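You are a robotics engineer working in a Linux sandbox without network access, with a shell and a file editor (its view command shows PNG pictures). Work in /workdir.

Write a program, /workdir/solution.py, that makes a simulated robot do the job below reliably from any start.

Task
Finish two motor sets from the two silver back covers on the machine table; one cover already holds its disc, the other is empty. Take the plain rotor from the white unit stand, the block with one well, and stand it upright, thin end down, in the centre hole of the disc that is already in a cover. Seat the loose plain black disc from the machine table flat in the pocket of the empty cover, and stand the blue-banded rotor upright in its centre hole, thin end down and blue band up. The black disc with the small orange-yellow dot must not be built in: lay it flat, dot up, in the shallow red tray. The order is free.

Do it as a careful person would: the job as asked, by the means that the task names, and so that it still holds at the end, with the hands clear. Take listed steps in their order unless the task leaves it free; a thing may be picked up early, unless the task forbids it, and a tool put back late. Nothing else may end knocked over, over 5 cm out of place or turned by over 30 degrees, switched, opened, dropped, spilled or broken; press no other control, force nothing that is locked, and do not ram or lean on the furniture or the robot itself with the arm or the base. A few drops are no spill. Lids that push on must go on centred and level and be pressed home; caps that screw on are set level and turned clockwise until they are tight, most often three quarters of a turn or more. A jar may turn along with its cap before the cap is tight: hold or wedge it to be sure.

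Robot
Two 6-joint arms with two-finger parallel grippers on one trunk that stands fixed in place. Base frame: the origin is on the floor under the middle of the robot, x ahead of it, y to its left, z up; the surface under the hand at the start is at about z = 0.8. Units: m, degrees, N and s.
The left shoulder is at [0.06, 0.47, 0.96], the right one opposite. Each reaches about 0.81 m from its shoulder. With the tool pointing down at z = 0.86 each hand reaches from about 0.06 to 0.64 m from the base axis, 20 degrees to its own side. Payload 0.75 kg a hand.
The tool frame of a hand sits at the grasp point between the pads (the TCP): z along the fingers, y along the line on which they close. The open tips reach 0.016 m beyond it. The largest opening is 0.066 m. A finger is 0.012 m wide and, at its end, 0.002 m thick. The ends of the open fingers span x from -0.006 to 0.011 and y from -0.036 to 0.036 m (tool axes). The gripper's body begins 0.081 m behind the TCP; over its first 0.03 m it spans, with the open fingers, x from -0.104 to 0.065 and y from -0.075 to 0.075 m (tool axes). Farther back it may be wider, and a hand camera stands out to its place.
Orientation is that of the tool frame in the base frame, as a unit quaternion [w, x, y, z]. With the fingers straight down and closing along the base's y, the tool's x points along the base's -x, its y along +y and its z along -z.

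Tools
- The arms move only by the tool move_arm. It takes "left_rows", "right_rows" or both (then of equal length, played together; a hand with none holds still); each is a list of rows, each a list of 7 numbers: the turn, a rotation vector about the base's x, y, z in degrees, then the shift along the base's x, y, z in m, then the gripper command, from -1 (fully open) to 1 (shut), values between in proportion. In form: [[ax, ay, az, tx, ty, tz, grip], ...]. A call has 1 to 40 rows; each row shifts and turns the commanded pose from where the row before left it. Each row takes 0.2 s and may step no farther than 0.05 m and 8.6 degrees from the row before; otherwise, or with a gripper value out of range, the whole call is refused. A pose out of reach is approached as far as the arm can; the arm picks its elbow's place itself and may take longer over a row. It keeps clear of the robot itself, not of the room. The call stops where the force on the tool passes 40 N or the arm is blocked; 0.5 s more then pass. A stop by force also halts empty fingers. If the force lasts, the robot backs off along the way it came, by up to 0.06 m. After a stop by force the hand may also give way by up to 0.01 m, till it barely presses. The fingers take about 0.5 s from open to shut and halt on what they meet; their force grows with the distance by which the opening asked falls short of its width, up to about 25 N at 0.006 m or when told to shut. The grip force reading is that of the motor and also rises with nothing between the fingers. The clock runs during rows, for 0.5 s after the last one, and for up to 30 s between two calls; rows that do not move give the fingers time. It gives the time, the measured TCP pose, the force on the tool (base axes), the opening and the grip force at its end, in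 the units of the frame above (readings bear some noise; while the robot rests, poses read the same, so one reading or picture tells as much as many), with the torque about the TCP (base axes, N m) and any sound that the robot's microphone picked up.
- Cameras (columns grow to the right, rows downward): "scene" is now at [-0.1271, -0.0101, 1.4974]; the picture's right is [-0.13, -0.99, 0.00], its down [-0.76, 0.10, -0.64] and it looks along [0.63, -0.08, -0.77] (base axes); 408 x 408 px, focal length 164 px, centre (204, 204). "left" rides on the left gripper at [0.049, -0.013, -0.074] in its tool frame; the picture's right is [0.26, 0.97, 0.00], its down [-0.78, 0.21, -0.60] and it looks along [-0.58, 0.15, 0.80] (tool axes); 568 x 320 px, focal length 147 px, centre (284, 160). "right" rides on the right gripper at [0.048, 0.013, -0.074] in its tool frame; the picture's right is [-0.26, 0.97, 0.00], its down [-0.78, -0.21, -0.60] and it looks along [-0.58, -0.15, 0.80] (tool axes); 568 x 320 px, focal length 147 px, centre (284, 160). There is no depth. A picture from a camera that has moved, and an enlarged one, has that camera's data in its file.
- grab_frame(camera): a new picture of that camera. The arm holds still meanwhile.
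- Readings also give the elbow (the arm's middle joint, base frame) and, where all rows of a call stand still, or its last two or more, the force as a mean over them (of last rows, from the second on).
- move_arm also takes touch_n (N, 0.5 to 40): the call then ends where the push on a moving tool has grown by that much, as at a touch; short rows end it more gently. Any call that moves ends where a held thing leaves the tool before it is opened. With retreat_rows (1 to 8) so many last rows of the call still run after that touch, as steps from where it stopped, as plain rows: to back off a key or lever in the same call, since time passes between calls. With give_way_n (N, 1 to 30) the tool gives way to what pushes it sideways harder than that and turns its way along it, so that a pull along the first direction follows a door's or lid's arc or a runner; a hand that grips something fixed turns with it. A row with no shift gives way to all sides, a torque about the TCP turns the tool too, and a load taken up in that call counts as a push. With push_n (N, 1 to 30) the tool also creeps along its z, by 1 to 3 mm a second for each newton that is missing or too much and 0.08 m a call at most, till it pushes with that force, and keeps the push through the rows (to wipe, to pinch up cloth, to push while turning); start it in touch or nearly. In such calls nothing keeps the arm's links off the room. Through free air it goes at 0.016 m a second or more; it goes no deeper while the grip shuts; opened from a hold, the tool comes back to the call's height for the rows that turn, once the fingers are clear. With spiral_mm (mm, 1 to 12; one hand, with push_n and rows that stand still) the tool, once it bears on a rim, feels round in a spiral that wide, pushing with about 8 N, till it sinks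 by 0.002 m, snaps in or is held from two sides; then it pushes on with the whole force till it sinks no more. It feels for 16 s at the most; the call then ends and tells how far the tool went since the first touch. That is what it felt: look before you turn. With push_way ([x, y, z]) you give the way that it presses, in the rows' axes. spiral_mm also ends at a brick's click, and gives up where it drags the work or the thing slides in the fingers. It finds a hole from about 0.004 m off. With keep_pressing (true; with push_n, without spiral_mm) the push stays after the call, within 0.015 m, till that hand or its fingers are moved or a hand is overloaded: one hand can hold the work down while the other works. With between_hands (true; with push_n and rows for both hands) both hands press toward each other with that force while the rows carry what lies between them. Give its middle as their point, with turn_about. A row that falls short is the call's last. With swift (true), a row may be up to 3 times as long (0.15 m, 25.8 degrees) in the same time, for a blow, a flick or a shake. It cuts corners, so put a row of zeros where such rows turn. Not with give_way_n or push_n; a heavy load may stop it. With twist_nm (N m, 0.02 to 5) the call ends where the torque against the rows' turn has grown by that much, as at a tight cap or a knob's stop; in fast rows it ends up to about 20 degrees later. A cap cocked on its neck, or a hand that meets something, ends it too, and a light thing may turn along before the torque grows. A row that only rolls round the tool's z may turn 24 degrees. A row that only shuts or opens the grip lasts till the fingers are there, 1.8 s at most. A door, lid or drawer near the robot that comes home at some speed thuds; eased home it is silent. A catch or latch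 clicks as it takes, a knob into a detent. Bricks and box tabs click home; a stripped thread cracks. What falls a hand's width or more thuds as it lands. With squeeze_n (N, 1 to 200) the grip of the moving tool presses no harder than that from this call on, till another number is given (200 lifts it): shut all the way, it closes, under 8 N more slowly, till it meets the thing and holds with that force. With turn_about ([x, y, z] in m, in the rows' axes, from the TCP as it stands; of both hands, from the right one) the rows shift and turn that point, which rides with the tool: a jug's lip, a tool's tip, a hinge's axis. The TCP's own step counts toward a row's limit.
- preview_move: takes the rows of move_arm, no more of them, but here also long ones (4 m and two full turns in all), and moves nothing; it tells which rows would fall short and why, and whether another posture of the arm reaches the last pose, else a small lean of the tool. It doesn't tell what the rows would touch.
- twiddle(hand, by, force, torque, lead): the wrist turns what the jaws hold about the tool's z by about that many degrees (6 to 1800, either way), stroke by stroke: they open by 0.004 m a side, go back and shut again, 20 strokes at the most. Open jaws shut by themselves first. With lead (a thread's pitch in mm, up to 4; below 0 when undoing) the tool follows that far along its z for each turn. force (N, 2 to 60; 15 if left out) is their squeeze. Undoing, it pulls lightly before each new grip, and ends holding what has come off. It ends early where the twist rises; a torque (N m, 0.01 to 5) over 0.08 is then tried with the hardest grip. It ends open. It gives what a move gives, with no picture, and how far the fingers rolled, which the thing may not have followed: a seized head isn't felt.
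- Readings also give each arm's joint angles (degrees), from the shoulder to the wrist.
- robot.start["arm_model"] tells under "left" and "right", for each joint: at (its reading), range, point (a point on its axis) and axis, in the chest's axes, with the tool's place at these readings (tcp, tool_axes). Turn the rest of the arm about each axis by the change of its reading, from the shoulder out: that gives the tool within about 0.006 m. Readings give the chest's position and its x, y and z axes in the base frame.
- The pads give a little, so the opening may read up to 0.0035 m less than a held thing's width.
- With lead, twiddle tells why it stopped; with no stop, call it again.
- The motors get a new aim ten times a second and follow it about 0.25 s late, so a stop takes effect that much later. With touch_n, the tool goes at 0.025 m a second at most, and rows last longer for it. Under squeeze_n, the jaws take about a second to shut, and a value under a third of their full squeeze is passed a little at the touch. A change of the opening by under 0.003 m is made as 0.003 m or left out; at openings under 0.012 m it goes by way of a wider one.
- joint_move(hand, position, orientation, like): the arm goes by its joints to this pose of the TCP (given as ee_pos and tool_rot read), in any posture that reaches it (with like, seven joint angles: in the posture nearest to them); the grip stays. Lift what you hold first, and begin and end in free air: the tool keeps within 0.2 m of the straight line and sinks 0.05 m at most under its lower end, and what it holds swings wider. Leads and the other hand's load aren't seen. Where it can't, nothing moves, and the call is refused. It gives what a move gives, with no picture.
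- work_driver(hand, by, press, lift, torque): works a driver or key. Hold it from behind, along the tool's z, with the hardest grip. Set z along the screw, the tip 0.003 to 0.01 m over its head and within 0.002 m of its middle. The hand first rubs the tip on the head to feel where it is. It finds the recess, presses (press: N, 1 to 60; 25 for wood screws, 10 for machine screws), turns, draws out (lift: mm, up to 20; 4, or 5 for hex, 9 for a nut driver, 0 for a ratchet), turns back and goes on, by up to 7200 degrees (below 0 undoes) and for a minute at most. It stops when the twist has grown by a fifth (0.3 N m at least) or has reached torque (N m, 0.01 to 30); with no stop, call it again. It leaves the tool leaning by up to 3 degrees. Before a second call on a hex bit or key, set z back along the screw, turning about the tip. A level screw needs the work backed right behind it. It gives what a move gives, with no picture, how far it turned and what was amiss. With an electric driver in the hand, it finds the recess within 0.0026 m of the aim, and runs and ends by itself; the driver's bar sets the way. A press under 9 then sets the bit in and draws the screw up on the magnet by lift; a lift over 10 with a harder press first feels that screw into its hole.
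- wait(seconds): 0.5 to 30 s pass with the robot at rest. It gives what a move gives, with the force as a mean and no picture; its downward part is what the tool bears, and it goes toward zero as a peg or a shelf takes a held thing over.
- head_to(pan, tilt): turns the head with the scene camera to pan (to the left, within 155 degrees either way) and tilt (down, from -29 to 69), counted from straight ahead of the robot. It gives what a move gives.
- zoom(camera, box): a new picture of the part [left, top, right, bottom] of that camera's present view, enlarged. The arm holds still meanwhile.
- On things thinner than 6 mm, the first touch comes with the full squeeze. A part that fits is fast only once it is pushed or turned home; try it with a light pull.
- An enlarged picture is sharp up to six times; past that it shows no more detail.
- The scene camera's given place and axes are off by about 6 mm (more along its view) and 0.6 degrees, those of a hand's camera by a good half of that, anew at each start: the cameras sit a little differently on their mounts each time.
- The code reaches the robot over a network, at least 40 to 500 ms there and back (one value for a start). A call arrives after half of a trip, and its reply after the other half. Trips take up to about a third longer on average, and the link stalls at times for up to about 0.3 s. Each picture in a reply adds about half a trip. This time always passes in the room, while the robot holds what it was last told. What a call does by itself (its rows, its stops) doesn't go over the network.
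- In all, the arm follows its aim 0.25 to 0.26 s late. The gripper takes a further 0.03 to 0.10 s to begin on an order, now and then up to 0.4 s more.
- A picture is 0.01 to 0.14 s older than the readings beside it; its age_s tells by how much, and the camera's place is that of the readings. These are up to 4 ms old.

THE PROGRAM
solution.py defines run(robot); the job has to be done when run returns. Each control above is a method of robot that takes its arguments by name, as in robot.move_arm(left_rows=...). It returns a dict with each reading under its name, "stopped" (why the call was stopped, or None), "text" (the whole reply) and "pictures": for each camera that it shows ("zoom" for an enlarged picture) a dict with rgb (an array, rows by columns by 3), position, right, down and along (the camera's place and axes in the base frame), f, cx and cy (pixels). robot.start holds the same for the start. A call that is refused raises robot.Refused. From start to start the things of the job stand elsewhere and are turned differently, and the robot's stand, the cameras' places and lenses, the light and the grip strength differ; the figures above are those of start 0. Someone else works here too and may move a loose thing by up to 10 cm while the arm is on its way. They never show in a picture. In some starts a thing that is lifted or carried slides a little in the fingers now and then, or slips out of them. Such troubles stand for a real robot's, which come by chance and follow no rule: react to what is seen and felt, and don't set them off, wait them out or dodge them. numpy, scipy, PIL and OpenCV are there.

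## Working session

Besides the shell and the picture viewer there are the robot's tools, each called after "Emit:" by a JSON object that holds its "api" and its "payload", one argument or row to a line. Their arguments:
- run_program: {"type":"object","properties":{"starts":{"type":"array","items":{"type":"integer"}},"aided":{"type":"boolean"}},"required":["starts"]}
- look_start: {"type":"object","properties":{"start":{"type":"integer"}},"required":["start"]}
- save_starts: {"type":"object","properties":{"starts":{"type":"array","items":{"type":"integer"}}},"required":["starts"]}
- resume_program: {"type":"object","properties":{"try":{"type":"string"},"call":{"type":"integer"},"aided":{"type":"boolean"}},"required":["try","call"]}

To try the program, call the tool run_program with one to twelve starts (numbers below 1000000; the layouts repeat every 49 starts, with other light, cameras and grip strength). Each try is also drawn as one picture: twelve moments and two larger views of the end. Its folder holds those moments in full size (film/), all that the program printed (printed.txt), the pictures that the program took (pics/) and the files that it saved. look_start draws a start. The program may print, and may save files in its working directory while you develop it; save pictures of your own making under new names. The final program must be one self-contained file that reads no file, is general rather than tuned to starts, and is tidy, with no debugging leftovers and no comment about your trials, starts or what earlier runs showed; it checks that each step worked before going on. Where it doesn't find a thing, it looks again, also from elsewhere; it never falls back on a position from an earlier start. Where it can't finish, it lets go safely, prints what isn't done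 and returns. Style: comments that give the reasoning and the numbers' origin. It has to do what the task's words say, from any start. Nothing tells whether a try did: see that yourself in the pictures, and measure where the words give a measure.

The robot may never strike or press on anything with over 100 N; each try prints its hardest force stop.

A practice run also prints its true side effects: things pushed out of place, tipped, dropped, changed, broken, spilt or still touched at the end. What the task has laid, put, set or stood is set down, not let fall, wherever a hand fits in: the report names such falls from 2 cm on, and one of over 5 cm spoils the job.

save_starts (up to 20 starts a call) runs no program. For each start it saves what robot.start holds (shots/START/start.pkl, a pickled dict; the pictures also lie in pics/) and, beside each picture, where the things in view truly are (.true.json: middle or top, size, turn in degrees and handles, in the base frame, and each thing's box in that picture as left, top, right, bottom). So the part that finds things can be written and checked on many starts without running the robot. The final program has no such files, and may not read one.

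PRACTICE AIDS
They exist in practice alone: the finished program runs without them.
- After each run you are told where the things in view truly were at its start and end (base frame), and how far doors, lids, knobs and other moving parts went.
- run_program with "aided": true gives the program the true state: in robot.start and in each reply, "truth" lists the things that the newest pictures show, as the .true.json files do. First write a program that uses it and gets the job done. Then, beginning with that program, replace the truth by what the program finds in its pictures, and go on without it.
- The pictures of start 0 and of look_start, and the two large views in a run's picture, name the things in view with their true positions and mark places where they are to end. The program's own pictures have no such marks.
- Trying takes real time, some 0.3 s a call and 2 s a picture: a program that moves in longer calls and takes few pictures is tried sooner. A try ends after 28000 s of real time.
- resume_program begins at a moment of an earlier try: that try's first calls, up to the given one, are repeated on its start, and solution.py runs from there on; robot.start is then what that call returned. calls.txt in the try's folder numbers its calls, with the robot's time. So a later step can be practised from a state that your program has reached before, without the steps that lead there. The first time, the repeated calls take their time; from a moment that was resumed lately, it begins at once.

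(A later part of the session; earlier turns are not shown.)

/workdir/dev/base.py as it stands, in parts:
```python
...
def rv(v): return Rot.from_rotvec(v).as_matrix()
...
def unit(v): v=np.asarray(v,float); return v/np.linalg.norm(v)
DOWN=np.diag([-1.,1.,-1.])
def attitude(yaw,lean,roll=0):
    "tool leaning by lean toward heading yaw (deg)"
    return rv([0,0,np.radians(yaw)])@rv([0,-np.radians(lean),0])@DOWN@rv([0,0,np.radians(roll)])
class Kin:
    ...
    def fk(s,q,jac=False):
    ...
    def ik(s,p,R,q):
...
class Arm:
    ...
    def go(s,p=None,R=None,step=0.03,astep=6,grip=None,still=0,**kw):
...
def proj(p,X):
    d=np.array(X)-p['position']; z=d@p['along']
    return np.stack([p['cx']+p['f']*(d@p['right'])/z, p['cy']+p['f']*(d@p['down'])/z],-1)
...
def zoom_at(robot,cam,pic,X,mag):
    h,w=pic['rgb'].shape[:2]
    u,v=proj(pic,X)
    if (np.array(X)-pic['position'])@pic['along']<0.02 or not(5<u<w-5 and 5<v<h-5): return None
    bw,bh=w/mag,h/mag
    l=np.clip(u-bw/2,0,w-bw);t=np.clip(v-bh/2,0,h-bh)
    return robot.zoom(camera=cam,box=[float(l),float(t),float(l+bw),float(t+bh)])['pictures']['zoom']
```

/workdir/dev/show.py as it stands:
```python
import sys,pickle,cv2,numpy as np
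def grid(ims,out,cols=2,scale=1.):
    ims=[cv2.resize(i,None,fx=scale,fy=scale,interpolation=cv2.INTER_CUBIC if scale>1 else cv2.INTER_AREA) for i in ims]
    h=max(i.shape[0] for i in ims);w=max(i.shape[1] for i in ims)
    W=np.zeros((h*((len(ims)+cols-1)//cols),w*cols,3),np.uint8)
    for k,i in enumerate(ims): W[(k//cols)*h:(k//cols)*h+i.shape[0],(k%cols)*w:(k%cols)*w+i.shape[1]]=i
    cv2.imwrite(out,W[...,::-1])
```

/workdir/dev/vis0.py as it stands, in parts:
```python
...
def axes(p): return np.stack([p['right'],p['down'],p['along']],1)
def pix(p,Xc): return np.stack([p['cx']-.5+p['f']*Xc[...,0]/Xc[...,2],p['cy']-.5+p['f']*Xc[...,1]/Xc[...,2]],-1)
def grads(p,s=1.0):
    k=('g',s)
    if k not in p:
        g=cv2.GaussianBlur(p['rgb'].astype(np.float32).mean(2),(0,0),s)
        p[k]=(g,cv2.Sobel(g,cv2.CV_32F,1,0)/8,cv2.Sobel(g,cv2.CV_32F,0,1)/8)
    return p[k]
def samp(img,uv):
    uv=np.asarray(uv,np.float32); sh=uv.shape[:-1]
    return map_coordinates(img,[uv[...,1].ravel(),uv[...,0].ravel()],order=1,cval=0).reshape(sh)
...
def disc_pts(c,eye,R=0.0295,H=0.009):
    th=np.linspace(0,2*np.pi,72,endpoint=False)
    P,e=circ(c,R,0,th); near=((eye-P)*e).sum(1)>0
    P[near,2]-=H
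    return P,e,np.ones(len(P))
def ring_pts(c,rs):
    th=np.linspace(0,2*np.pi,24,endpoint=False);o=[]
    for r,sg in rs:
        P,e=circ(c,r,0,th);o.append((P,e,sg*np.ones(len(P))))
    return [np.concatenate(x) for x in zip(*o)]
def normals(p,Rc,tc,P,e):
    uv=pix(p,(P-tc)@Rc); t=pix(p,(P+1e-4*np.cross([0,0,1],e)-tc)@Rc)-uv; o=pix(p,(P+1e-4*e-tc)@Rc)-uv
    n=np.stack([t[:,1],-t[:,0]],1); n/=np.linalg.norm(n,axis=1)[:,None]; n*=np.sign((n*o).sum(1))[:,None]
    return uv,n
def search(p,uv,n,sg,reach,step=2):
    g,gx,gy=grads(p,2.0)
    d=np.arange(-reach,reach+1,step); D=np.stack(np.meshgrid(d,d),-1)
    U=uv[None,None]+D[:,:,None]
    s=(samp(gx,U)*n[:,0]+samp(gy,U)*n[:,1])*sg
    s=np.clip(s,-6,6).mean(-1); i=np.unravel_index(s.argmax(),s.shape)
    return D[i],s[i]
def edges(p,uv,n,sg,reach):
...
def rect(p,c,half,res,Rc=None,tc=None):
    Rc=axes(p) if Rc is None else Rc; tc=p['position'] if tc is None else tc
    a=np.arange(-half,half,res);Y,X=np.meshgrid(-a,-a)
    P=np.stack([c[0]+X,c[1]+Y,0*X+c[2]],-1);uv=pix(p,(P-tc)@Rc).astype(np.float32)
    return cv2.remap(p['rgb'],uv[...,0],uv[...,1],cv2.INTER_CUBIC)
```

View /tmp/a.png

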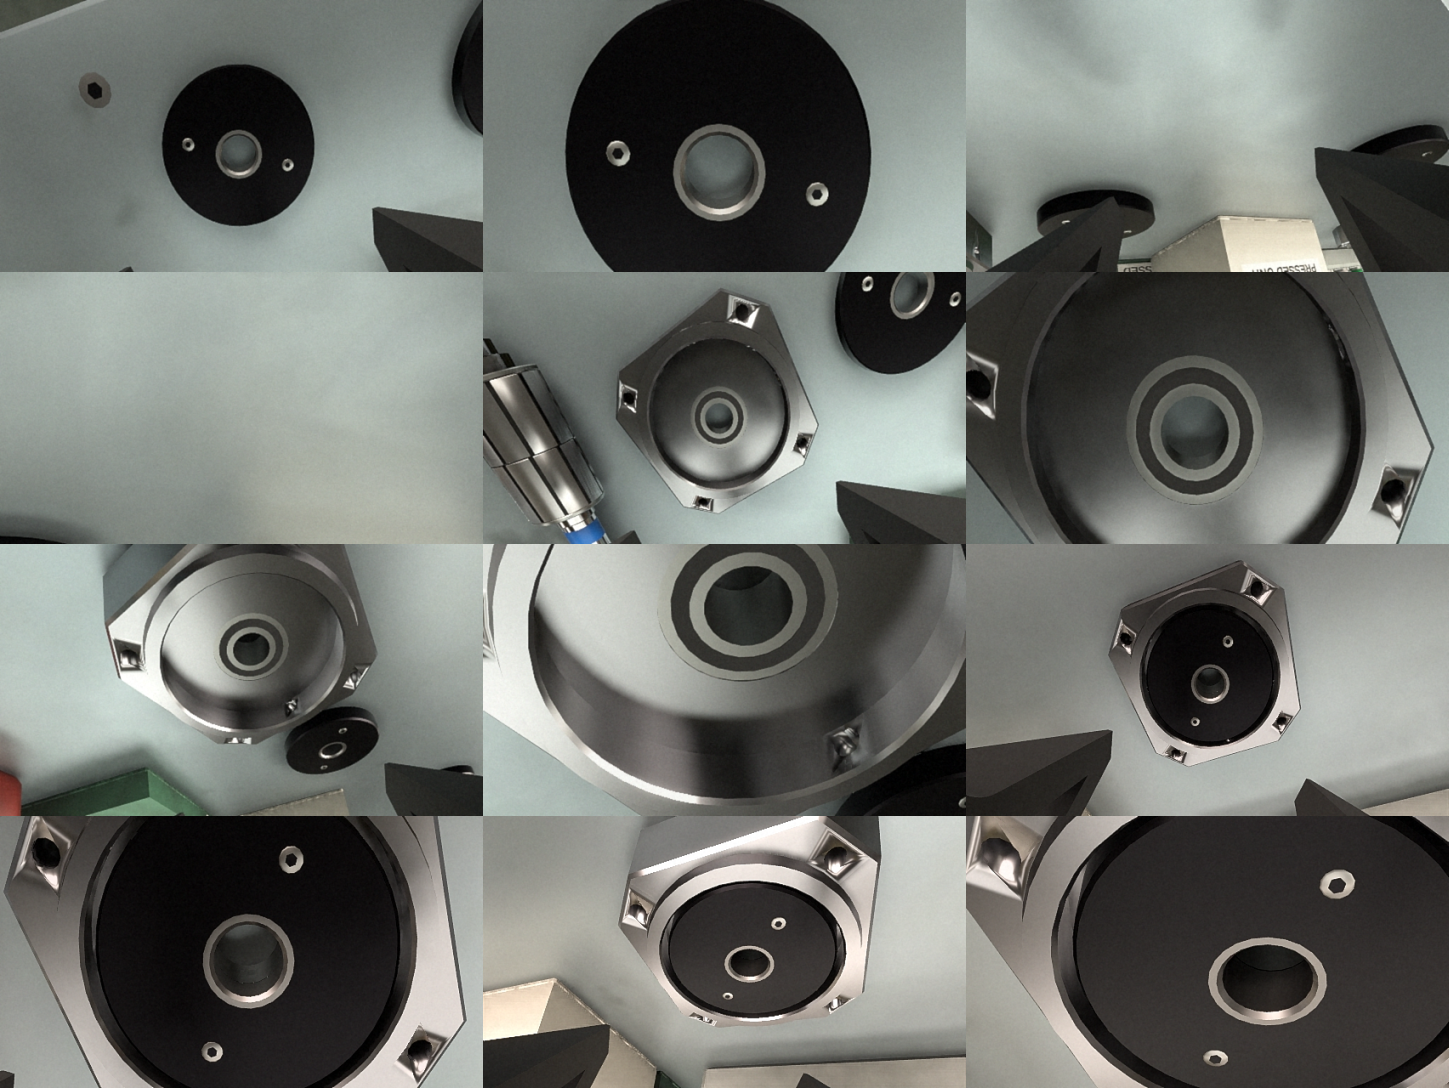

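View /tmp/b.png

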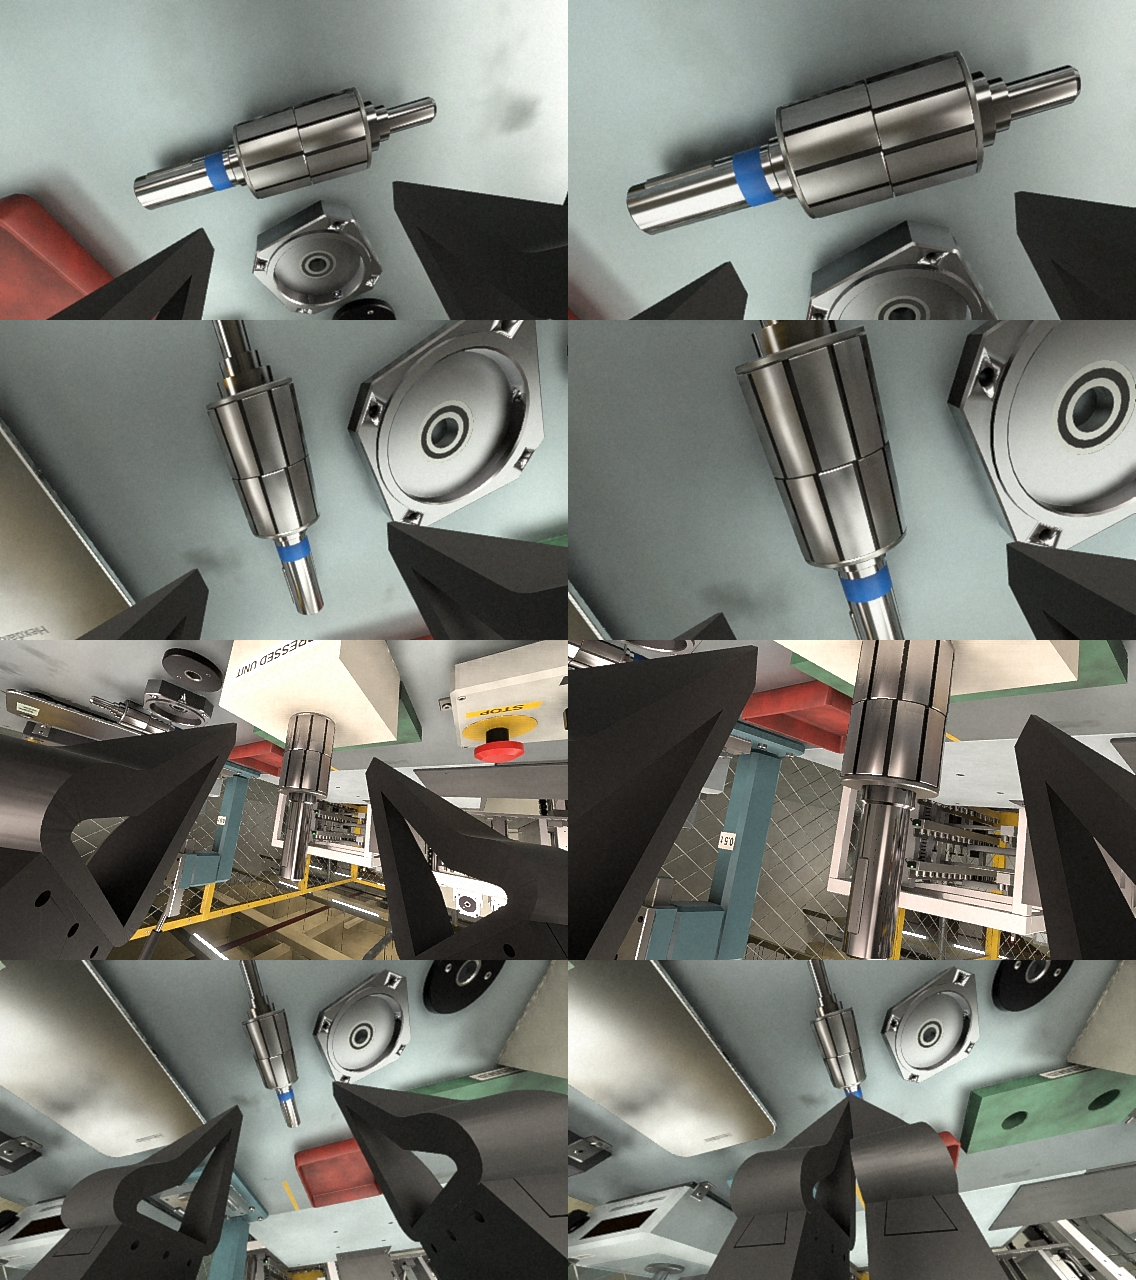

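```bash
cd /workdir/dev; cat > m1.py <<'E'
from vis0 import *
from show import grid
from scipy.optimize import least_squares
np.set_printoptions(suppress=True,linewidth=200,precision=4)
DD=pickle.load(open('../runs/006_start6/data.pkl','rb'));D=DD['data']
K=Kin(DD['start'],'right');dq=np.radians([-0.95,-0.92,0.52,2.97,-0.36,-1.26])
def cam(d,z):
    p0,R0=K.fk(d['q']);p1,R1=K.fk(d['q']+dq);dR=R1@R0.T
    return rv(R1@np.radians([.15,-.48,.04]))@dR@axes(z),p1+dR@(z['position']-p0)+R1@[.0038,0,.002]
def radial(z,Rc,tc,c,rmax):
    r=np.arange(0.004,rmax,0.00005);th=np.linspace(0,2*np.pi,360)
    P=c+r[:,None,None]*np.stack([np.cos(th),np.sin(th),0*th],1)
    return r,samp(grads(z,.6)[0],pix(z,(P-tc)@Rc))
# disc
d=D['disc1'];z=d['zs'][0];Rc,tc=cam(d,z);c=np.array([.33,-.059,.809]);x=np.zeros(3)
P,e,sg=disc_pts(c,tc);uv,n=normals(z,Rc,tc,P,e);s,v=search(z,uv,n,sg,40);uv=uv+s
for reach in (8,4,2):
    off,ok=edges(z,uv,n,sg,reach);m=uv+n*off[:,None]
    r=least_squares(lambda x:((pix(z,(P+x-tc)@Rc)-m)*n).sum(1)[ok],x,x_scale=.001);x=r.x;uv=pix(z,(P+x-tc)@Rc)
print(x,r.fun.std())
z=d['zs'][1];r,pr=radial(z,Rc,tc,c+x,0.034)
def peaks(r,pr):
    g=np.gradient(np.median(pr,1))
    print([(round(r[i]*1e3,2),round(g[i],1)) for i in range(1,len(r)-1) if abs(g[i])>1 and abs(g[i])>=max(abs(g[i-1]),abs(g[i+1]))])
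peaks(r,pr)
ims=[rect(z,c+x,0.035,0.00014,Rc,tc)]
for k in ('cov1','cov2','cov3'):
    d=D[k];z=d['zs'][1];Rc,tc=cam(d,z);c=np.array([.453,-.163,.813]);x=np.zeros(5);x[2:]=[.0088,.0117,.0065]
    P,e,sg=ring_pts(c,[(0.0088,-1),(0.0117,1),(.0065,1)]);uv,n=normals(z,Rc,tc,P,e);s,v=search(z,uv,n,sg,80);uv=uv+s
    f=lambda x:pix(z,(ring_pts(c+[x[0],x[1],0],[(x[2],-1),(x[3],1),(x[4],1)])[0]-tc)@Rc)
    for reach in (8,4,2):
        off,ok=edges(z,uv,n,sg,reach);m=uv+n*off[:,None]
        r=least_squares(lambda x:((f(x)-m)*n).sum(1)[ok],x,x_scale=.001);x=r.x;uv=f(x)
    print(k,x*1e3,r.fun.std(),ok.sum())
    z=d['zs'][0];cc=c+[x[0],x[1],0]
    for h in (0,.008,.009,.010,.011,.012):
        print(h,end=' ');rr,pr=radial(z,Rc,tc,cc+[0,0,h],0.045);g=np.abs(np.gradient(pr,axis=0)).mean(1)
        print([(float(round(rr[i]*1e3,2)),float(round(g[i],1))) for i in range(1,len(rr)-1) if rr[i]>.02*(h>0) and g[i]>1.2 and g[i]>=g[max(0,i-5):i+6].max()])
    ims.append(rect(z,cc+[0,0,.011],0.05,0.0002,Rc,tc))
grid(ims,'/tmp/a.png',2)
# rotor
ims=[]
for k,i in (('blue1',1),('blue2',0)):
    d=D[k];z=d['zs'][i];Rc,tc=cam(d,z);c=np.array([.375,-.252,.82]);ax=np.array([1.,0,0])
    s=np.arange(-.01,.17,.000125);rho=np.arange(-.028,.028,.000125)
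    w=tc-c;w-=ax*(w@ax);L=np.linalg.norm(w);w/=L;u=np.cross(ax,w)
    P=c+s[None,:,None]*ax+(rho[:,None]*((rho/L)[:,None]*w+np.sqrt(1-(rho/L)**2)[:,None]*u))[:,None]
    uv=pix(z,(P-tc)@Rc).astype(np.float32);im=cv2.remap(z['rgb'],uv[...,0],uv[...,1],cv2.INTER_CUBIC)
    for m in range(0,170,10): cv2.line(im,(80+m*8,0),(80+m*8,25),(255,0,0));cv2.putText(im,str(m),(82+m*8,20),0,.4,(255,0,0))
    for m in range(-25,26,5): cv2.line(im,(0,224+m*8),(20,224+m*8),(255,0,0));cv2.line(im,(1420,224+m*8),(1440,224+m*8),(255,0,0))
    ims.append(im)
grid(ims,'/tmp/b.png',1)
E
python3 m1.py
```

```text
[0.0006 0.0007 0.0014] 0.17809007863849405
[(np.float64(4.85), np.float32(-1.2)), (np.float64(6.55), np.float32(2.3)), (np.float64(6.95), np.float32(-4.4)), (np.float64(7.6), np.float32(8.1)), (np.float64(9.0), np.float32(-13.6)), (np.float64(29.6), np.float32(17.0))]
cov1 [ 1.0941  0.938   9.2914 12.1042  6.9815] 0.16791888849703446 70
0 [(6.95, 4.599999904632568), (9.3, 5.699999809265137), (12.05, 5.300000190734863), (14.0, 1.2999999523162842), (32.4, 1.899999976158142), (36.35, 1.7999999523162842)]
0.008 [(32.65, 2.200000047683716), (34.0, 2.0), (38.15, 1.2999999523162842), (38.9, 1.399999976158142)]
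0.009 [(32.45, 2.9000000953674316), (33.7, 2.200000047683716), (38.15, 1.7000000476837158), (39.1, 1.2000000476837158)]
0.01 [(32.3, 3.4000000953674316), (33.35, 2.5), (38.0, 2.0)]
0.011 [(32.05, 3.200000047683716), (33.15, 2.700000047683716), (37.85, 1.7999999523162842)]
0.012 [(31.85, 2.5999999046325684), (32.9, 2.5999999046325684), (37.3, 1.399999976158142), (37.8, 1.7000000476837158)]
cov2 [ 1.594   1.5543  9.3059 12.1853  6.9922] 0.2670418703783058 72
0 [(6.9, 10.899999618530273), (9.35, 9.899999618530273), (12.1, 9.899999618530273), (27.75, 1.399999976158142), (28.35, 1.2999999523162842), (32.95, 1.5), (34.95, 1.600000023841858), (36.85, 1.600000023841858), (38.5, 1.5), (40.65, 1.399999976158142), (41.5, 1.399999976158142), (43.35, 1.399999976158142), (44.15, 1.7999999523162842)]
0.008 [(31.55, 1.899999976158142), (32.1, 2.0999999046325684), (32.8, 1.7000000476837158), (34.55, 2.299999952316284), (36.5, 2.299999952316284), (37.9, 2.5999999046325684), (39.75, 1.5), (41.3, 1.7000000476837158)]
0.009 [(31.95, 2.299999952316284), (32.5, 2.5), (33.25, 3.0), (36.8, 2.299999952316284), (38.15, 2.200000047683716), (39.7, 1.5), (40.5, 1.5), (41.5, 1.5)]
0.01 [(32.45, 5.099999904632568), (33.0, 4.0), (37.25, 2.9000000953674316), (38.45, 2.299999952316284), (39.5, 1.5), (40.45, 1.399999976158142), (41.9, 1.2999999523162842)]
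0.011 [(31.7, 2.0999999046325684), (33.25, 5.699999809265137), (37.55, 4.0), (38.35, 1.7000000476837158), (39.3, 1.5), (40.35, 1.2999999523162842), (42.2, 1.399999976158142)]
0.012 [(30.7, 2.0), (33.05, 5.300000190734863), (37.85, 3.5999999046325684), (39.45, 1.7000000476837158), (40.15, 1.2999999523162842), (42.55, 1.2999999523162842)]
cov3 [ 0.2915  2.7064  9.2307 12.1699  6.9909] 0.34809559434219756 68
0 [(6.95, 7.400000095367432), (9.25, 5.900000095367432), (12.1, 6.099999904632568), (14.0, 1.7999999523162842), (32.95, 1.399999976158142), (35.65, 1.2999999523162842)]
0.008 [(35.5, 2.0), (37.6, 2.5)]
0.009 [(31.7, 1.399999976158142), (32.95, 2.0), (36.05, 2.0999999046325684), (38.0, 2.799999952316284)]
0.01 [(32.6, 3.5999999046325684), (36.6, 1.899999976158142), (38.55, 2.200000047683716)]
0.011 [(32.4, 2.700000047683716), (32.95, 3.0), (37.2, 3.0999999046325684), (38.1, 1.399999976158142), (38.45, 1.5), (39.1, 1.7000000476837158)]
0.012 [(30.55, 1.2000000476837158), (33.05, 3.5), (37.6, 3.4000000953674316), (39.65, 1.2999999523162842)]
```

View /tmp/a.png

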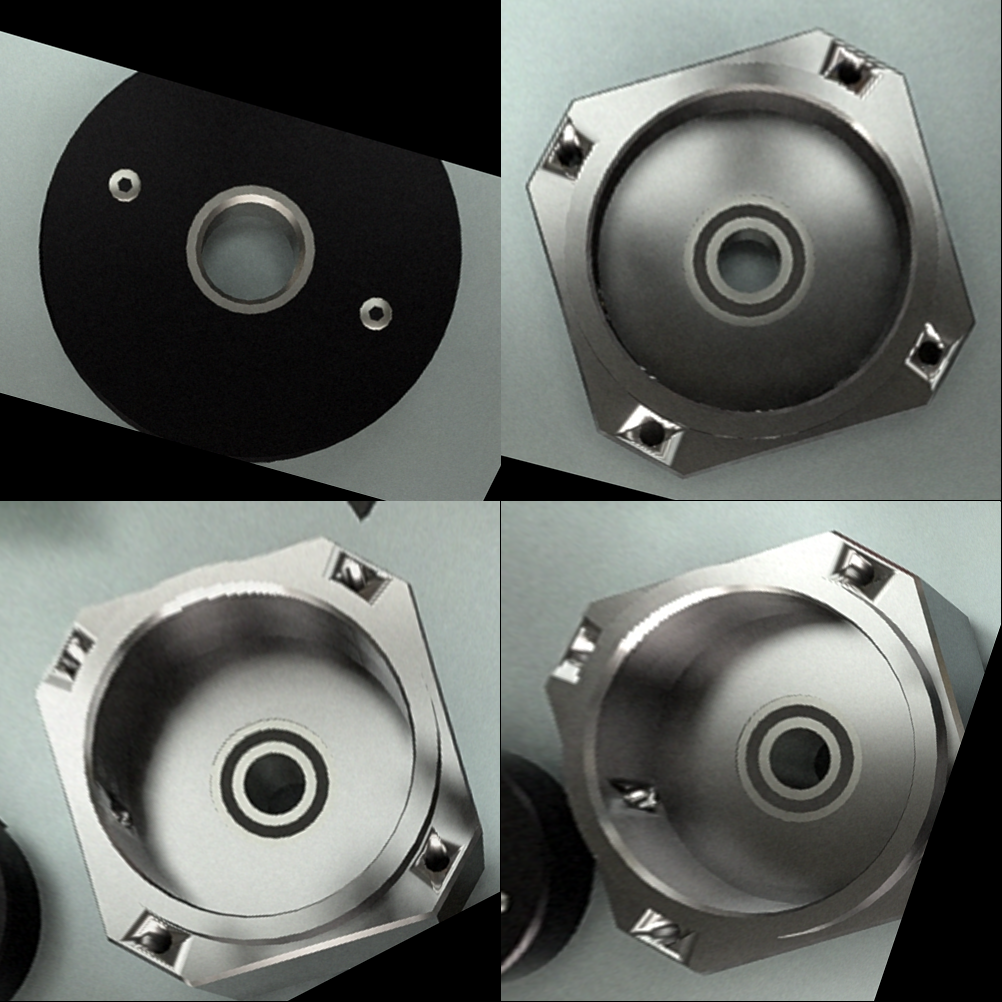

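View /tmp/b.png

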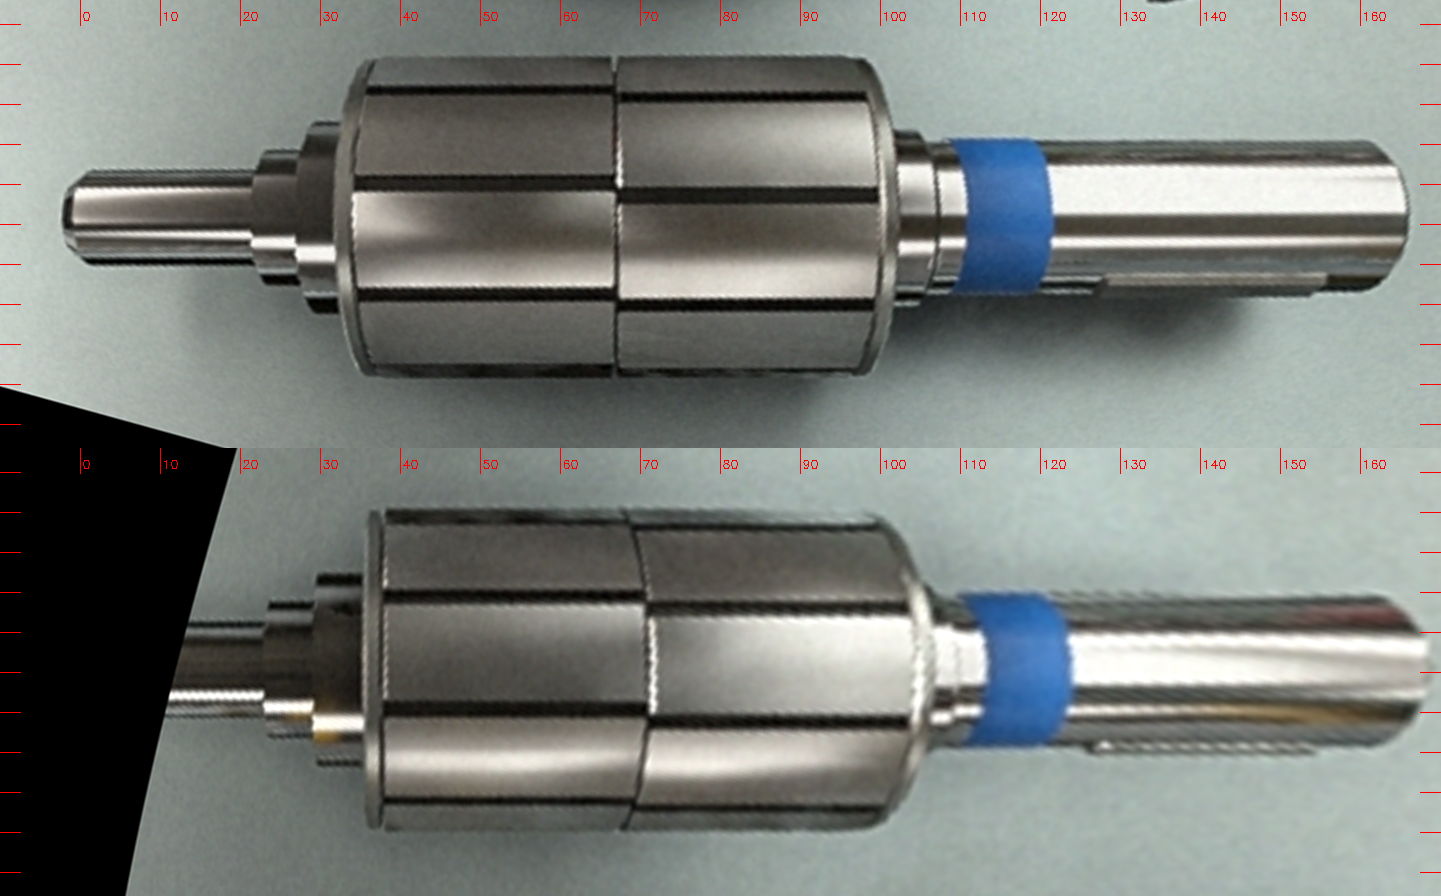

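```bash
cd /workdir/dev; cat > m2.py <<'E'
from vis0 import *
from show import grid
DD=pickle.load(open('../runs/006_start6/data.pkl','rb'));D=DD['data']
ims=[]
for k in ('grip-1','grip-0.2'):
    d=D[k];print(d['w'],{a:b for a,b in d['zs'][0].items() if a in('f','cx','cy')})
    im=(255*(d['pic']['rgb']/255.)**.55).astype(np.uint8);im=cv2.resize(im,None,fx=2.5,fy=2.5,interpolation=cv2.INTER_CUBIC)[200:]
    for x in range(0,568,20): cv2.line(im,(int(x*2.5),0),(int(x*2.5),8),(255,0,0));cv2.putText(im,str(x),(int(x*2.5)-10,20),0,.35,(255,0,0))
    for y in range(80,320,20): cv2.line(im,(0,int(y*2.5)-200),(8,int(y*2.5)-200),(255,0,0));cv2.putText(im,str(y),(10,int(y*2.5)-196),0,.35,(255,0,0))
    ims.append(im)
grid(ims,'/tmp/a.png',1)
for s in range(4):
  S=pickle.load(open(f'../shots/{s}/start.pkl','rb'))
  for side in ('left','right'):
    K=Kin(S,side);p=S['pictures'][side]
    print(side,(K.R0.T@(p['position']-K.p0)).round(4),(K.R0.T@axes(p)).T.round(3).ravel())
E
python3 m2.py
```

```text
0.066 {'f': 439.7, 'cx': 281.0, 'cy': 209.3}
0.04 {'f': 439.7, 'cx': 281.0, 'cy': 209.3}
left [ 0.048  -0.0136 -0.0737] [ 0.256  0.967  0.    -0.776  0.205 -0.597 -0.577  0.153  0.802]
right [ 0.0489  0.0127 -0.0739] [-0.256  0.967  0.    -0.776 -0.205 -0.597 -0.577 -0.153  0.803]
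left [ 0.0493 -0.0123 -0.0741] [ 0.256  0.967  0.    -0.775  0.205 -0.598 -0.578  0.153  0.802]
right [ 0.0483  0.0131 -0.0742] [-0.256  0.967 -0.001 -0.775 -0.206 -0.598 -0.578 -0.152  0.802]
left [ 0.0478 -0.0133 -0.074 ] [ 0.256  0.967  0.    -0.777  0.206 -0.595 -0.575  0.152  0.804]
right [ 0.0488  0.0129 -0.0739] [-0.256  0.967  0.001 -0.777 -0.205 -0.595 -0.575 -0.153  0.803]
left [ 0.0487 -0.0122 -0.0739] [ 0.254  0.967 -0.001 -0.777  0.204 -0.596 -0.576  0.152  0.803]
right [ 0.0483  0.0127 -0.0739] [-0.258  0.966 -0.    -0.776 -0.207 -0.596 -0.576 -0.154  0.803]
```

View /tmp/a.png

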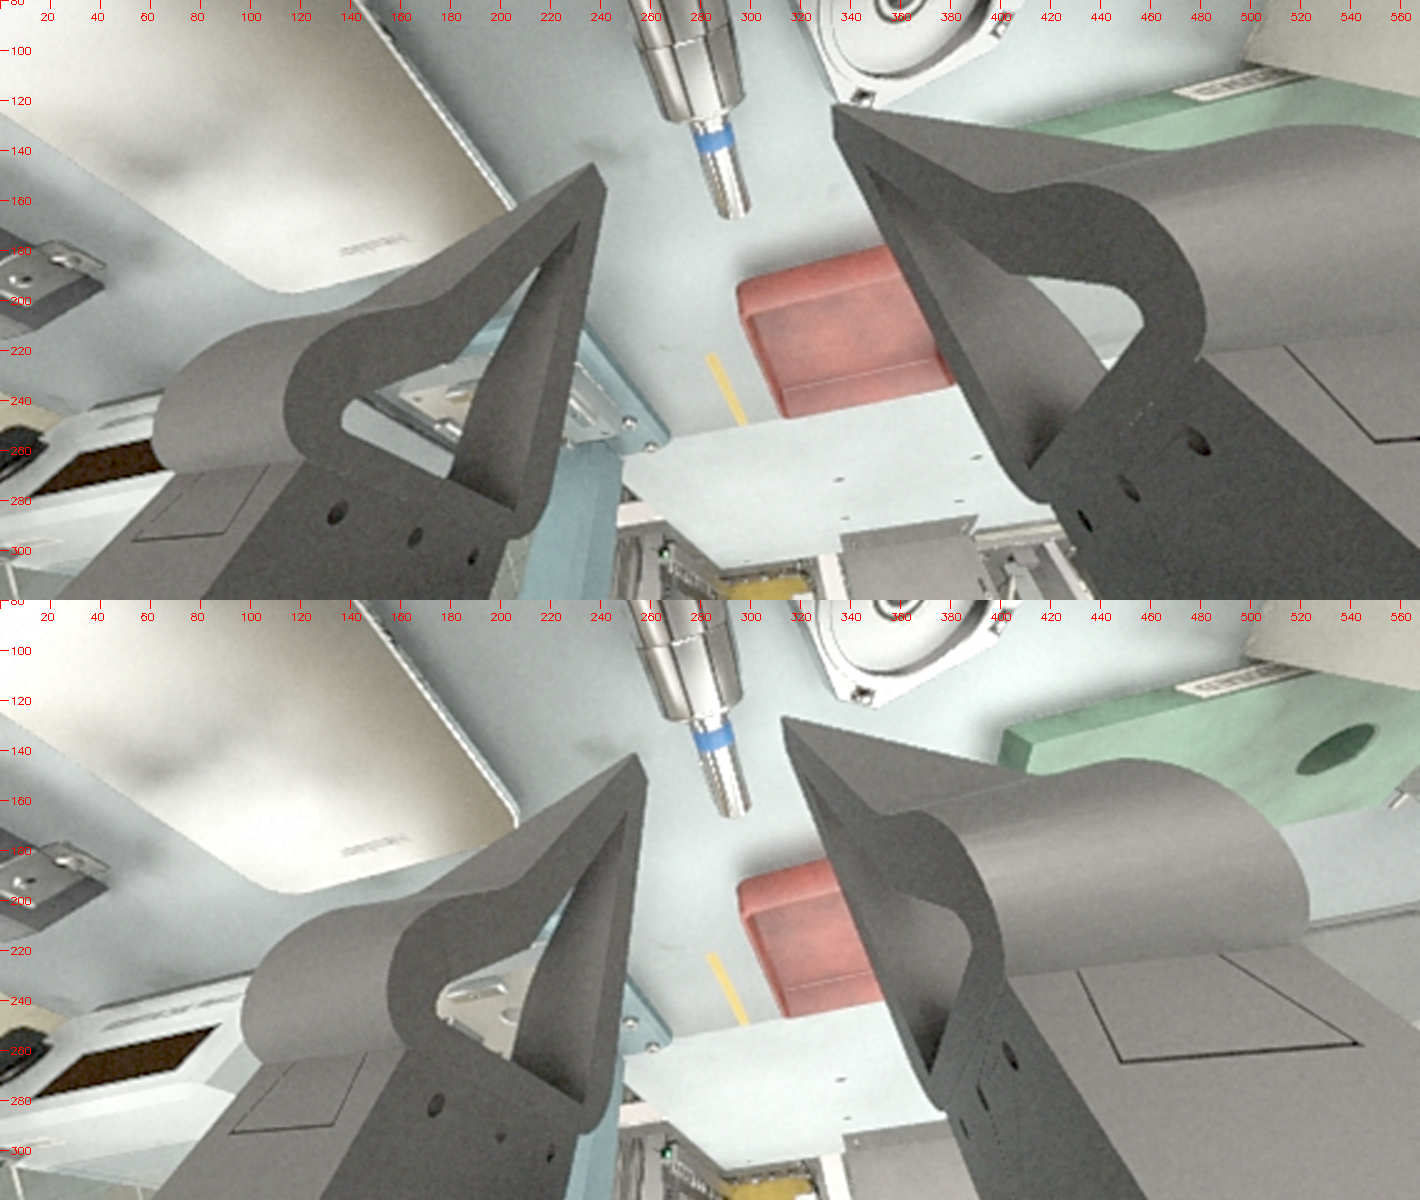

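```bash
cd /workdir/dev; cat > m3.py <<'E'
from vis0 import *
np.set_printoptions(suppress=True,linewidth=200,precision=1)
Rm=np.array([[-0.256,0.967,0],[-0.776,-0.205,-0.597],[-0.577,-0.153,0.803]]).T;tm=np.array([.0485,.013,-.074])
def tri(a,b,s):
    A=[];B=[]
    for (u,v),w in ((a,.066),(b,.04)):
        d=unit(Rm@[(u-284)/147.1,(v-160)/147.1,1]);Q=np.eye(3)-np.outer(d,d);A.append(Q);B.append(Q@(tm-[0,s*w/2,0]))
    return np.linalg.lstsq(np.vstack(A),np.concatenate(B),rcond=None)[0]*1e3
def onface(a,s):
    d=Rm@[(a[0]-284)/147.1,(a[1]-160)/147.1,1];return (tm+d*(s*.033-tm[1])/d[1])*1e3
for n,a,b,s in [('A',(333,121.5),(312.5,126),1),('B',(333.5,135),(314,137),1),('C',(415,281),(374,283),1),('D',(479,222),(402,231),1),('rect',(550,256),(449,264),1),('E',(470,140),(418,149),1),('bul',(530,129),(455,143),1),
 ('A',(236.5,145),(254,141),-1),('B',(242,155),(259,152),-1),('C',(210,294),(238,293),-1),('D',(121,264),(162,260),-1),('oj',(67,268),(106,266),-1),('E',(133,203),(172,196),-1),('kink',(175,198),(209,193),-1),('bul',(113,240),(155,235),-1),('bulo',(61,250),(96,245),-1)]:
    print(n,s,tri(a,b,s),onface(a,s))
E
python3 m3.py
```

```text
A 1 [ 5.8  0.8 15.5] [ 7.3 33.  12.1]
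B 1 [-3.2  0.6 15.7] [-2.8 33.  13.3]
C 1 [-23.4   6.9 -58.3] [ -5.   33.  -62.4]
D 1 [ 14.8   8.2 -59. ] [ 24.6  33.  -63.4]
rect 1 [ 15.1  11.6 -65. ] [ 27.3  33.  -68.3]
E 1 [ 16.1  24.9 -37.8] [ 34.   33.  -57.9]
bul 1 [ 23.9  24.1 -46.8] [ 37.3  33.  -61.7]
A -1 [ 5.9  0.5 14.5] [  5.5 -33.   15.4]
B -1 [-2.7  0.9 13.8] [ -3.5 -33.   15.7]
C -1 [-23.6  -5.6 -58. ] [-15.8 -33.  -59.6]
D -1 [ 15.7  -7.3 -59.3] [ 20.2 -33.  -61.2]
oj -1 [ 20.  -17.9 -60.8] [ 28.1 -33.  -64.3]
E -1 [ 25.8  -4.3 -47.8] [ 27.9 -33.  -50. ]
kink -1 [ 18.9  -0.3 -41.7] [ 19.2 -33.  -41.6]
bul -1 [ 22.   -6.3 -56.1] [ 25.3 -33.  -58.2]
bulo -1 [ 20.6 -27.3 -55.6] [ 31.  -33.  -62.5]
```

```bash
cd /workdir; cat > solution.py <<'E'
import sys; sys.path.insert(0,'/workdir/dev')
from base import *
def run(robot):
    a=Arm(robot,'right');l=Arm(robot,'left');K=Kin(robot.start,'right')
    out={};log=[]
    l.go([0.3,0.55,1.08],DOWN)
    sc=robot.start['pictures']['scene']
    for k,(yaw,lean) in enumerate([(90,0),(150,0),(0,-35)]):
        a.go([0.30,-0.12,0.98],attitude(yaw,lean),still=4)
        out[k]=dict(z=zoom_at(robot,'scene',sc,a.p-0.08*a.R[:,2],5),p=a.p,R=a.R)
    # side view by the other hand
    a.go([0.33,-0.18,0.98],attitude(0,0),still=4)
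    l.go([0.30,0.20,1.08],attitude(-80,45),still=4)
    pic=robot.grab_frame(camera='left')['pictures']['left']
    out[3]=dict(z=zoom_at(robot,'left',pic,a.p-0.1*a.R[:,2],2.5),p=a.p,R=a.R)
    a.go([0.33,-0.18,0.98],attitude(90,0),still=4)
    out[4]=dict(z=zoom_at(robot,'left',pic,a.p-0.1*a.R[:,2],2.5),p=a.p,R=a.R)
    l.go([0.3,0.55,1.08],DOWN)
    # joint play
    for p,yaw,lean in [((0.42,-0.15,0.95),45,35),((0.33,-0.25,0.95),20,0)]:
        a.go(p,attitude(yaw,lean),still=4)
        q0,_=K.ik(a.cp,a.cR,a.q)
        for d in [0,.5,1,1.5,2,3,2,1.5,1,.5,0,-.5,-1,-1.5,-2,-3,-2,-1.5,-1,-.5,0,.5,1,1.5,2,3]:
            qc=q0+np.radians(d)*np.array([.3,.3,.3,1,1,1])
            a.go(*K.fk(qc),still=1)
            log.append((qc,a.q,K.ik(a.p,a.R,a.q)[0],a.f,a.r['right_wrist_torque']))
    pickle.dump(dict(data=out,log=log,start=robot.start),open('data.pkl','wb'))
E
```

```text
(no output)
```

Emit:
{"api": "run_program", "payload": {
  "starts": [5]
}}

```text
start 5: the program ran to its end; ended at 90 s after 68 calls; force stops 0; side effects: none; picture: runs/007_start5/film.png
truly, at the start (base frame, m): rotor middle [0.527, 0.015, 0.912], turned -90.0 degrees; inertia disc bore top [0.465, 0.18, 0.798], turned -102.0 degrees; inertia disc middle [0.352, -0.256, 0.804], turned -44.0 degrees; back cover pocket top [0.52, -0.155, 0.813], turned 84.0 degrees; blue banded rotor middle [0.505, -0.302, 0.82], turned -90.0 degrees; inertia disc bore top [0.352, -0.256, 0.785], turned 139.0 degrees; test disc middle [0.419, -0.114, 0.806], turned -130.0 degrees; red reject tray top [0.72, -0.264, 0.803], turned 16.0 degrees; back cover middle [0.52, -0.155, 0.812], turned 86.0 degrees; top drawer middle [0.486, 0.576, 0.637], slid to 0.0 (shut 0.0, open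 0.34); white unit stand middle [0.527, 0.015, 0.834], turned -90.0 degrees
truly, at the end (base frame, m): rotor middle [0.527, 0.015, 0.912], turned -90.0 degrees; inertia disc bore top [0.465, 0.18, 0.798], turned -102.0 degrees; inertia disc middle [0.352, -0.256, 0.804], turned -44.0 degrees; back cover pocket top [0.52, -0.155, 0.813], turned 84.0 degrees; blue banded rotor middle [0.505, -0.302, 0.82], turned -90.0 degrees; inertia disc bore top [0.352, -0.256, 0.785], turned 139.0 degrees; test disc middle [0.419, -0.114, 0.806], turned -130.0 degrees; red reject tray top [0.72, -0.264, 0.803], turned 16.0 degrees; back cover middle [0.52, -0.155, 0.812], turned 86.0 degrees; bench scale middle [0.46, -0.5, 0.809], turned -90.0 degrees; bench scale tare button middle [0.374, -0.555, 0.819], slid to -0.0 (shut 0.0, open 0.002); white unit stand middle [0.527, 0.015, 0.834], turned -90.0 degrees; green rack middle [0.645, -0.04, 0.811], turned -90.0 degrees; red reject tray middle [0.72, -0.264, 0.815], turned 16.0 degrees
truly, parts that move: top drawer slides from 0 (shut) to 340 (open) mm: 0 at the start, 0 to 0 on the way, 0 at the end; press power switch turns from 0 (shut) to 90 (open) degrees: 90 at the start, 90 to 90 on the way, 90 at the end; counter reset button slides from 0 (shut) to 4 (open) mm: -0 at the start, -0 to -0 on the way, -0 at the end; red emergency stop slides from 0 (shut) to 8 (open) mm: 0 at the start, 0 to 0 on the way, 0 at the end; bench scale tare button slides from 0 (shut) to 2 (open) mm: -0 at the start, -0 to -0 on the way, -0 at the end
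```

```bash
cd /workdir; R=$(ls -d runs/* | tail -1); echo $R; cd dev; python3 -c "
from show import *
from base import *
import itertools
np.set_printoptions(suppress=True,linewidth=200,precision=2)
DD=pickle.load(open('../$R/data.pkl','rb'));D=DD['data']
ims=[]
for k,d in D.items():
    im=(255*(d['z']['rgb']/255.)**.6).astype(np.uint8)
    B=np.array(list(itertools.product((-.104,.065),(-.075,.075),(-.081,-.111))))
    uv=proj(d['z'],d['p']+B@d['R'].T).astype(int)
    for i in range(8):
        for j in (1,2,4):
            if i&j==0: cv2.line(im,tuple(uv[i].tolist()),tuple(uv[i|j].tolist()),(255,0,0))
    ims.append(im)
grid(ims[:3],'/tmp/a.png',3,1.1);grid(ims[3:],'/tmp/b.png',2,1.2)
for qc,q,qi,f,t in DD['log'][:26]+DD['log'][31::5]: print(np.degrees(qc-DD['log'][0][0])[5].round(1),np.degrees(qc-qi),f)
"
```

```text
runs/007_start5
0.0 [ 0.45 -0.31  0.2  -3.01 -1.28  3.19] [5.6 5.5 2.8]
0.5 [ 0.55 -0.17  0.02 -2.08 -0.71  2.29] [6.5 4.5 2.8]
1.0 [ 0.56  0.01 -0.24 -2.19 -0.22  2.3 ] [6.4 4.  2. ]
1.5 [ 0.49  0.18 -0.23 -1.56 -0.35  1.98] [4.8 4.  2.9]
2.0 [ 0.67  0.33 -0.16 -2.39 -0.69  2.57] [-2.4 -3.4  0.2]
3.0 [ 0.53  0.63 -0.15 -1.46 -0.35  1.23] [ 3.4 -0.1  3.2]
2.0 [ 0.34  0.32 -0.52 -2.14 -0.62  1.76] [-0.3 -0.3  2.3]
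1.5 [ 0.42  0.2  -0.66 -2.42 -0.49  1.96] [-1.9 -0.9  0.9]
1.0 [ 0.4  -0.03 -0.69 -2.5  -0.88  2.2 ] [-5.5 -5.5 -2.6]
0.5 [ 0.42 -0.16 -0.53 -2.75 -1.01  2.43] [-5.8 -4.7 -1.6]
0.0 [ 0.51 -0.31 -0.53 -2.51 -0.66  2.31] [-2.9 -2.4 -0.4]
-0.5 [ 0.49 -0.49 -0.47 -2.85 -1.02  2.48] [-6.3 -4.2 -3.3]
-1.0 [ 0.55 -0.61 -0.53 -3.31 -0.83  3.09] [-2.5 -0.7 -2.2]
-1.5 [ 0.43 -0.73 -0.53 -2.53 -0.99  2.28] [-4.1 -2.  -5.4]
-2.0 [ 0.61 -0.83 -0.53 -3.19 -0.97  3.15] [-4.4 -1.9 -5.3]
-3.0 [ 0.5  -1.16 -0.56 -3.14 -0.52  2.52] [ 2.8  2.  -4.5]
-2.0 [ 0.72 -0.85 -0.21 -2.93 -0.58  2.91] [ 3.8  3.4 -4.4]
-1.5 [ 0.85 -0.75  0.05 -2.98 -0.59  2.92] [ 5.1  4.4 -2.7]
-1.0 [ 0.73 -0.52  0.   -2.58 -0.38  2.39] [8.4 4.6 0. ]
-0.5 [ 0.73 -0.36  0.01 -2.46 -0.84  2.41] [-0.1 -1.1 -2.9]
0.0 [ 0.69 -0.18  0.1  -2.18 -0.43  2.33] [6.7 4.  1.2]
0.5 [ 0.55 -0.08 -0.04 -1.98 -0.34  1.9 ] [4.8 3.6 2.4]
1.0 [ 0.72  0.07 -0.03 -2.72 -0.47  2.81] [1.7 0.8 1.3]
1.5 [ 0.74  0.22  0.11 -2.32 -0.3   2.54] [2.8 1.9 3.7]
2.0 [ 0.54  0.4   0.07 -1.52 -0.36  1.87] [1.7 1.4 3.3]
3.0 [ 0.51  0.58  0.01 -1.54 -0.39  1.64] [1.7 1.1 6.2]
30.5 [ 0.47  0.36 -0.33 -0.31  0.2   0.55] [5.7 4.  3.2]
27.5 [ 0.38 -0.4  -0.75 -1.05 -0.4   0.58] [ 0.2  0.8 -3.7]
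24.5 [ 0.39 -0.87 -0.66 -0.93 -0.51  0.24] [-0.4  0.7 -6.7]
27.5 [ 0.59  0.13 -0.06 -0.55 -0.05  0.6 ] [5.4 2.9 0.5]
30.5 [ 0.62  1.02 -0.09 -0.57 -0.01  0.64] [ 0.9 -0.1  5.2]
```

View /tmp/a.png

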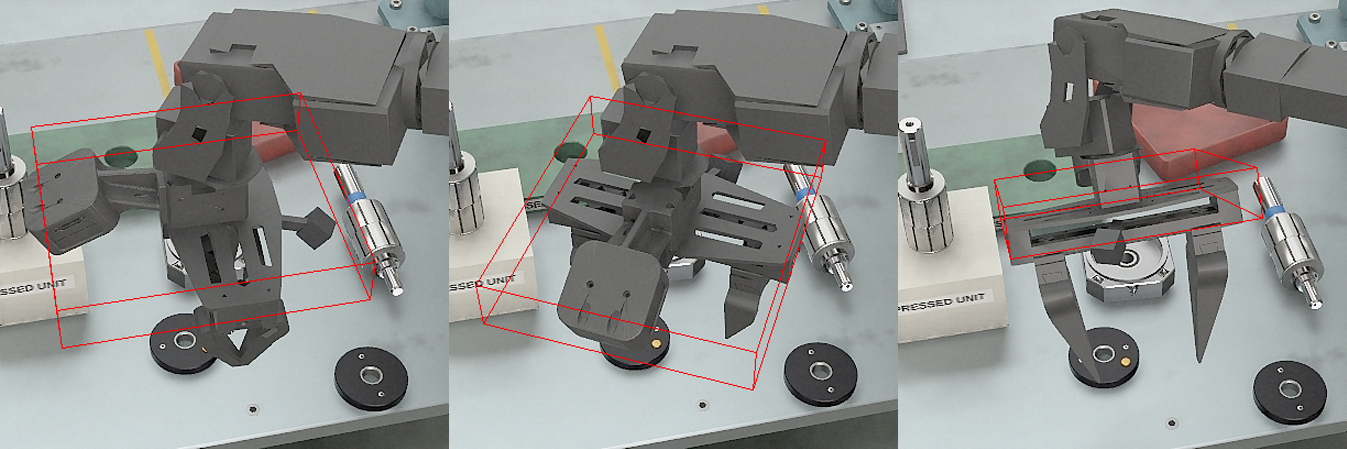

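View /tmp/b.png

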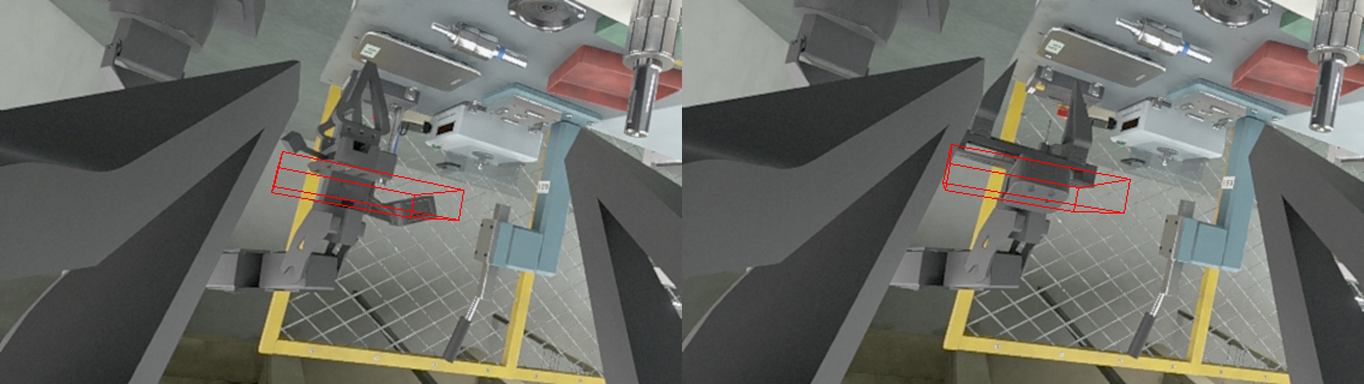

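```bash
cd /workdir; cat > solution.py <<'E'
import sys; sys.path.insert(0,'/workdir/dev')
from base import *
def run(robot):
    a=Arm(robot,'right');l=Arm(robot,'left');K=Kin(robot.start,'right')
    log=[]
    l.go([0.3,0.55,1.08],DOWN)
    a.go((0.42,-0.2,0.97),attitude(35,15),still=4)
    q0,_=K.ik(a.cp,a.cR,a.q)
    for j,amp in enumerate([1,2.5,1.5,3,3,3]):
        for d in [1,.8,.6,.4,.2,0,-.2,-.4,-.6,-.8,-1,-.8,-.6,-.4,-.2,0,.2,.4,.6,.8,1,0]:
            qc=q0.copy();qc[j]+=np.radians(d*amp)
            a.go(*K.fk(qc),still=1)
            J=K.fk(a.q,True)[2]
            log.append((j,qc,a.q,K.ik(a.p,a.R,a.q)[0],J.T@np.r_[a.f,a.r['right_wrist_torque']]))
    pickle.dump(dict(log=log,start=robot.start),open('data.pkl','wb'))
E
cat > dev/plot.py <<'E'
import numpy as np,cv2
def plot(series,w=400,h=260,title=''):
    im=np.full((h,w,3),255,np.uint8)
    xs=np.concatenate([s[0] for s in series]);ys=np.concatenate([s[1] for s in series])
    x0,x1,y0,y1=xs.min(),xs.max()+1e-9,ys.min(),ys.max()+1e-9
    for k,(x,y) in enumerate(series):
        P=np.stack([30+(np.array(x)-x0)/(x1-x0)*(w-40),h-20-(np.array(y)-y0)/(y1-y0)*(h-40)],1).astype(np.int32)
        c=[(255,0,0),(0,0,255),(0,150,0),(200,0,200),(0,150,150),(100,100,100)][k%6]
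        cv2.polylines(im,[P],False,c)
        for p in P: cv2.circle(im,tuple(p.tolist()),2,c)
    cv2.putText(im,f'{title} x {x0:.2f}..{x1:.2f} y {y0:.2f}..{y1:.2f}',(3,12),0,.4,(0,0,0))
    return im
E
```

```text
(no output)
```

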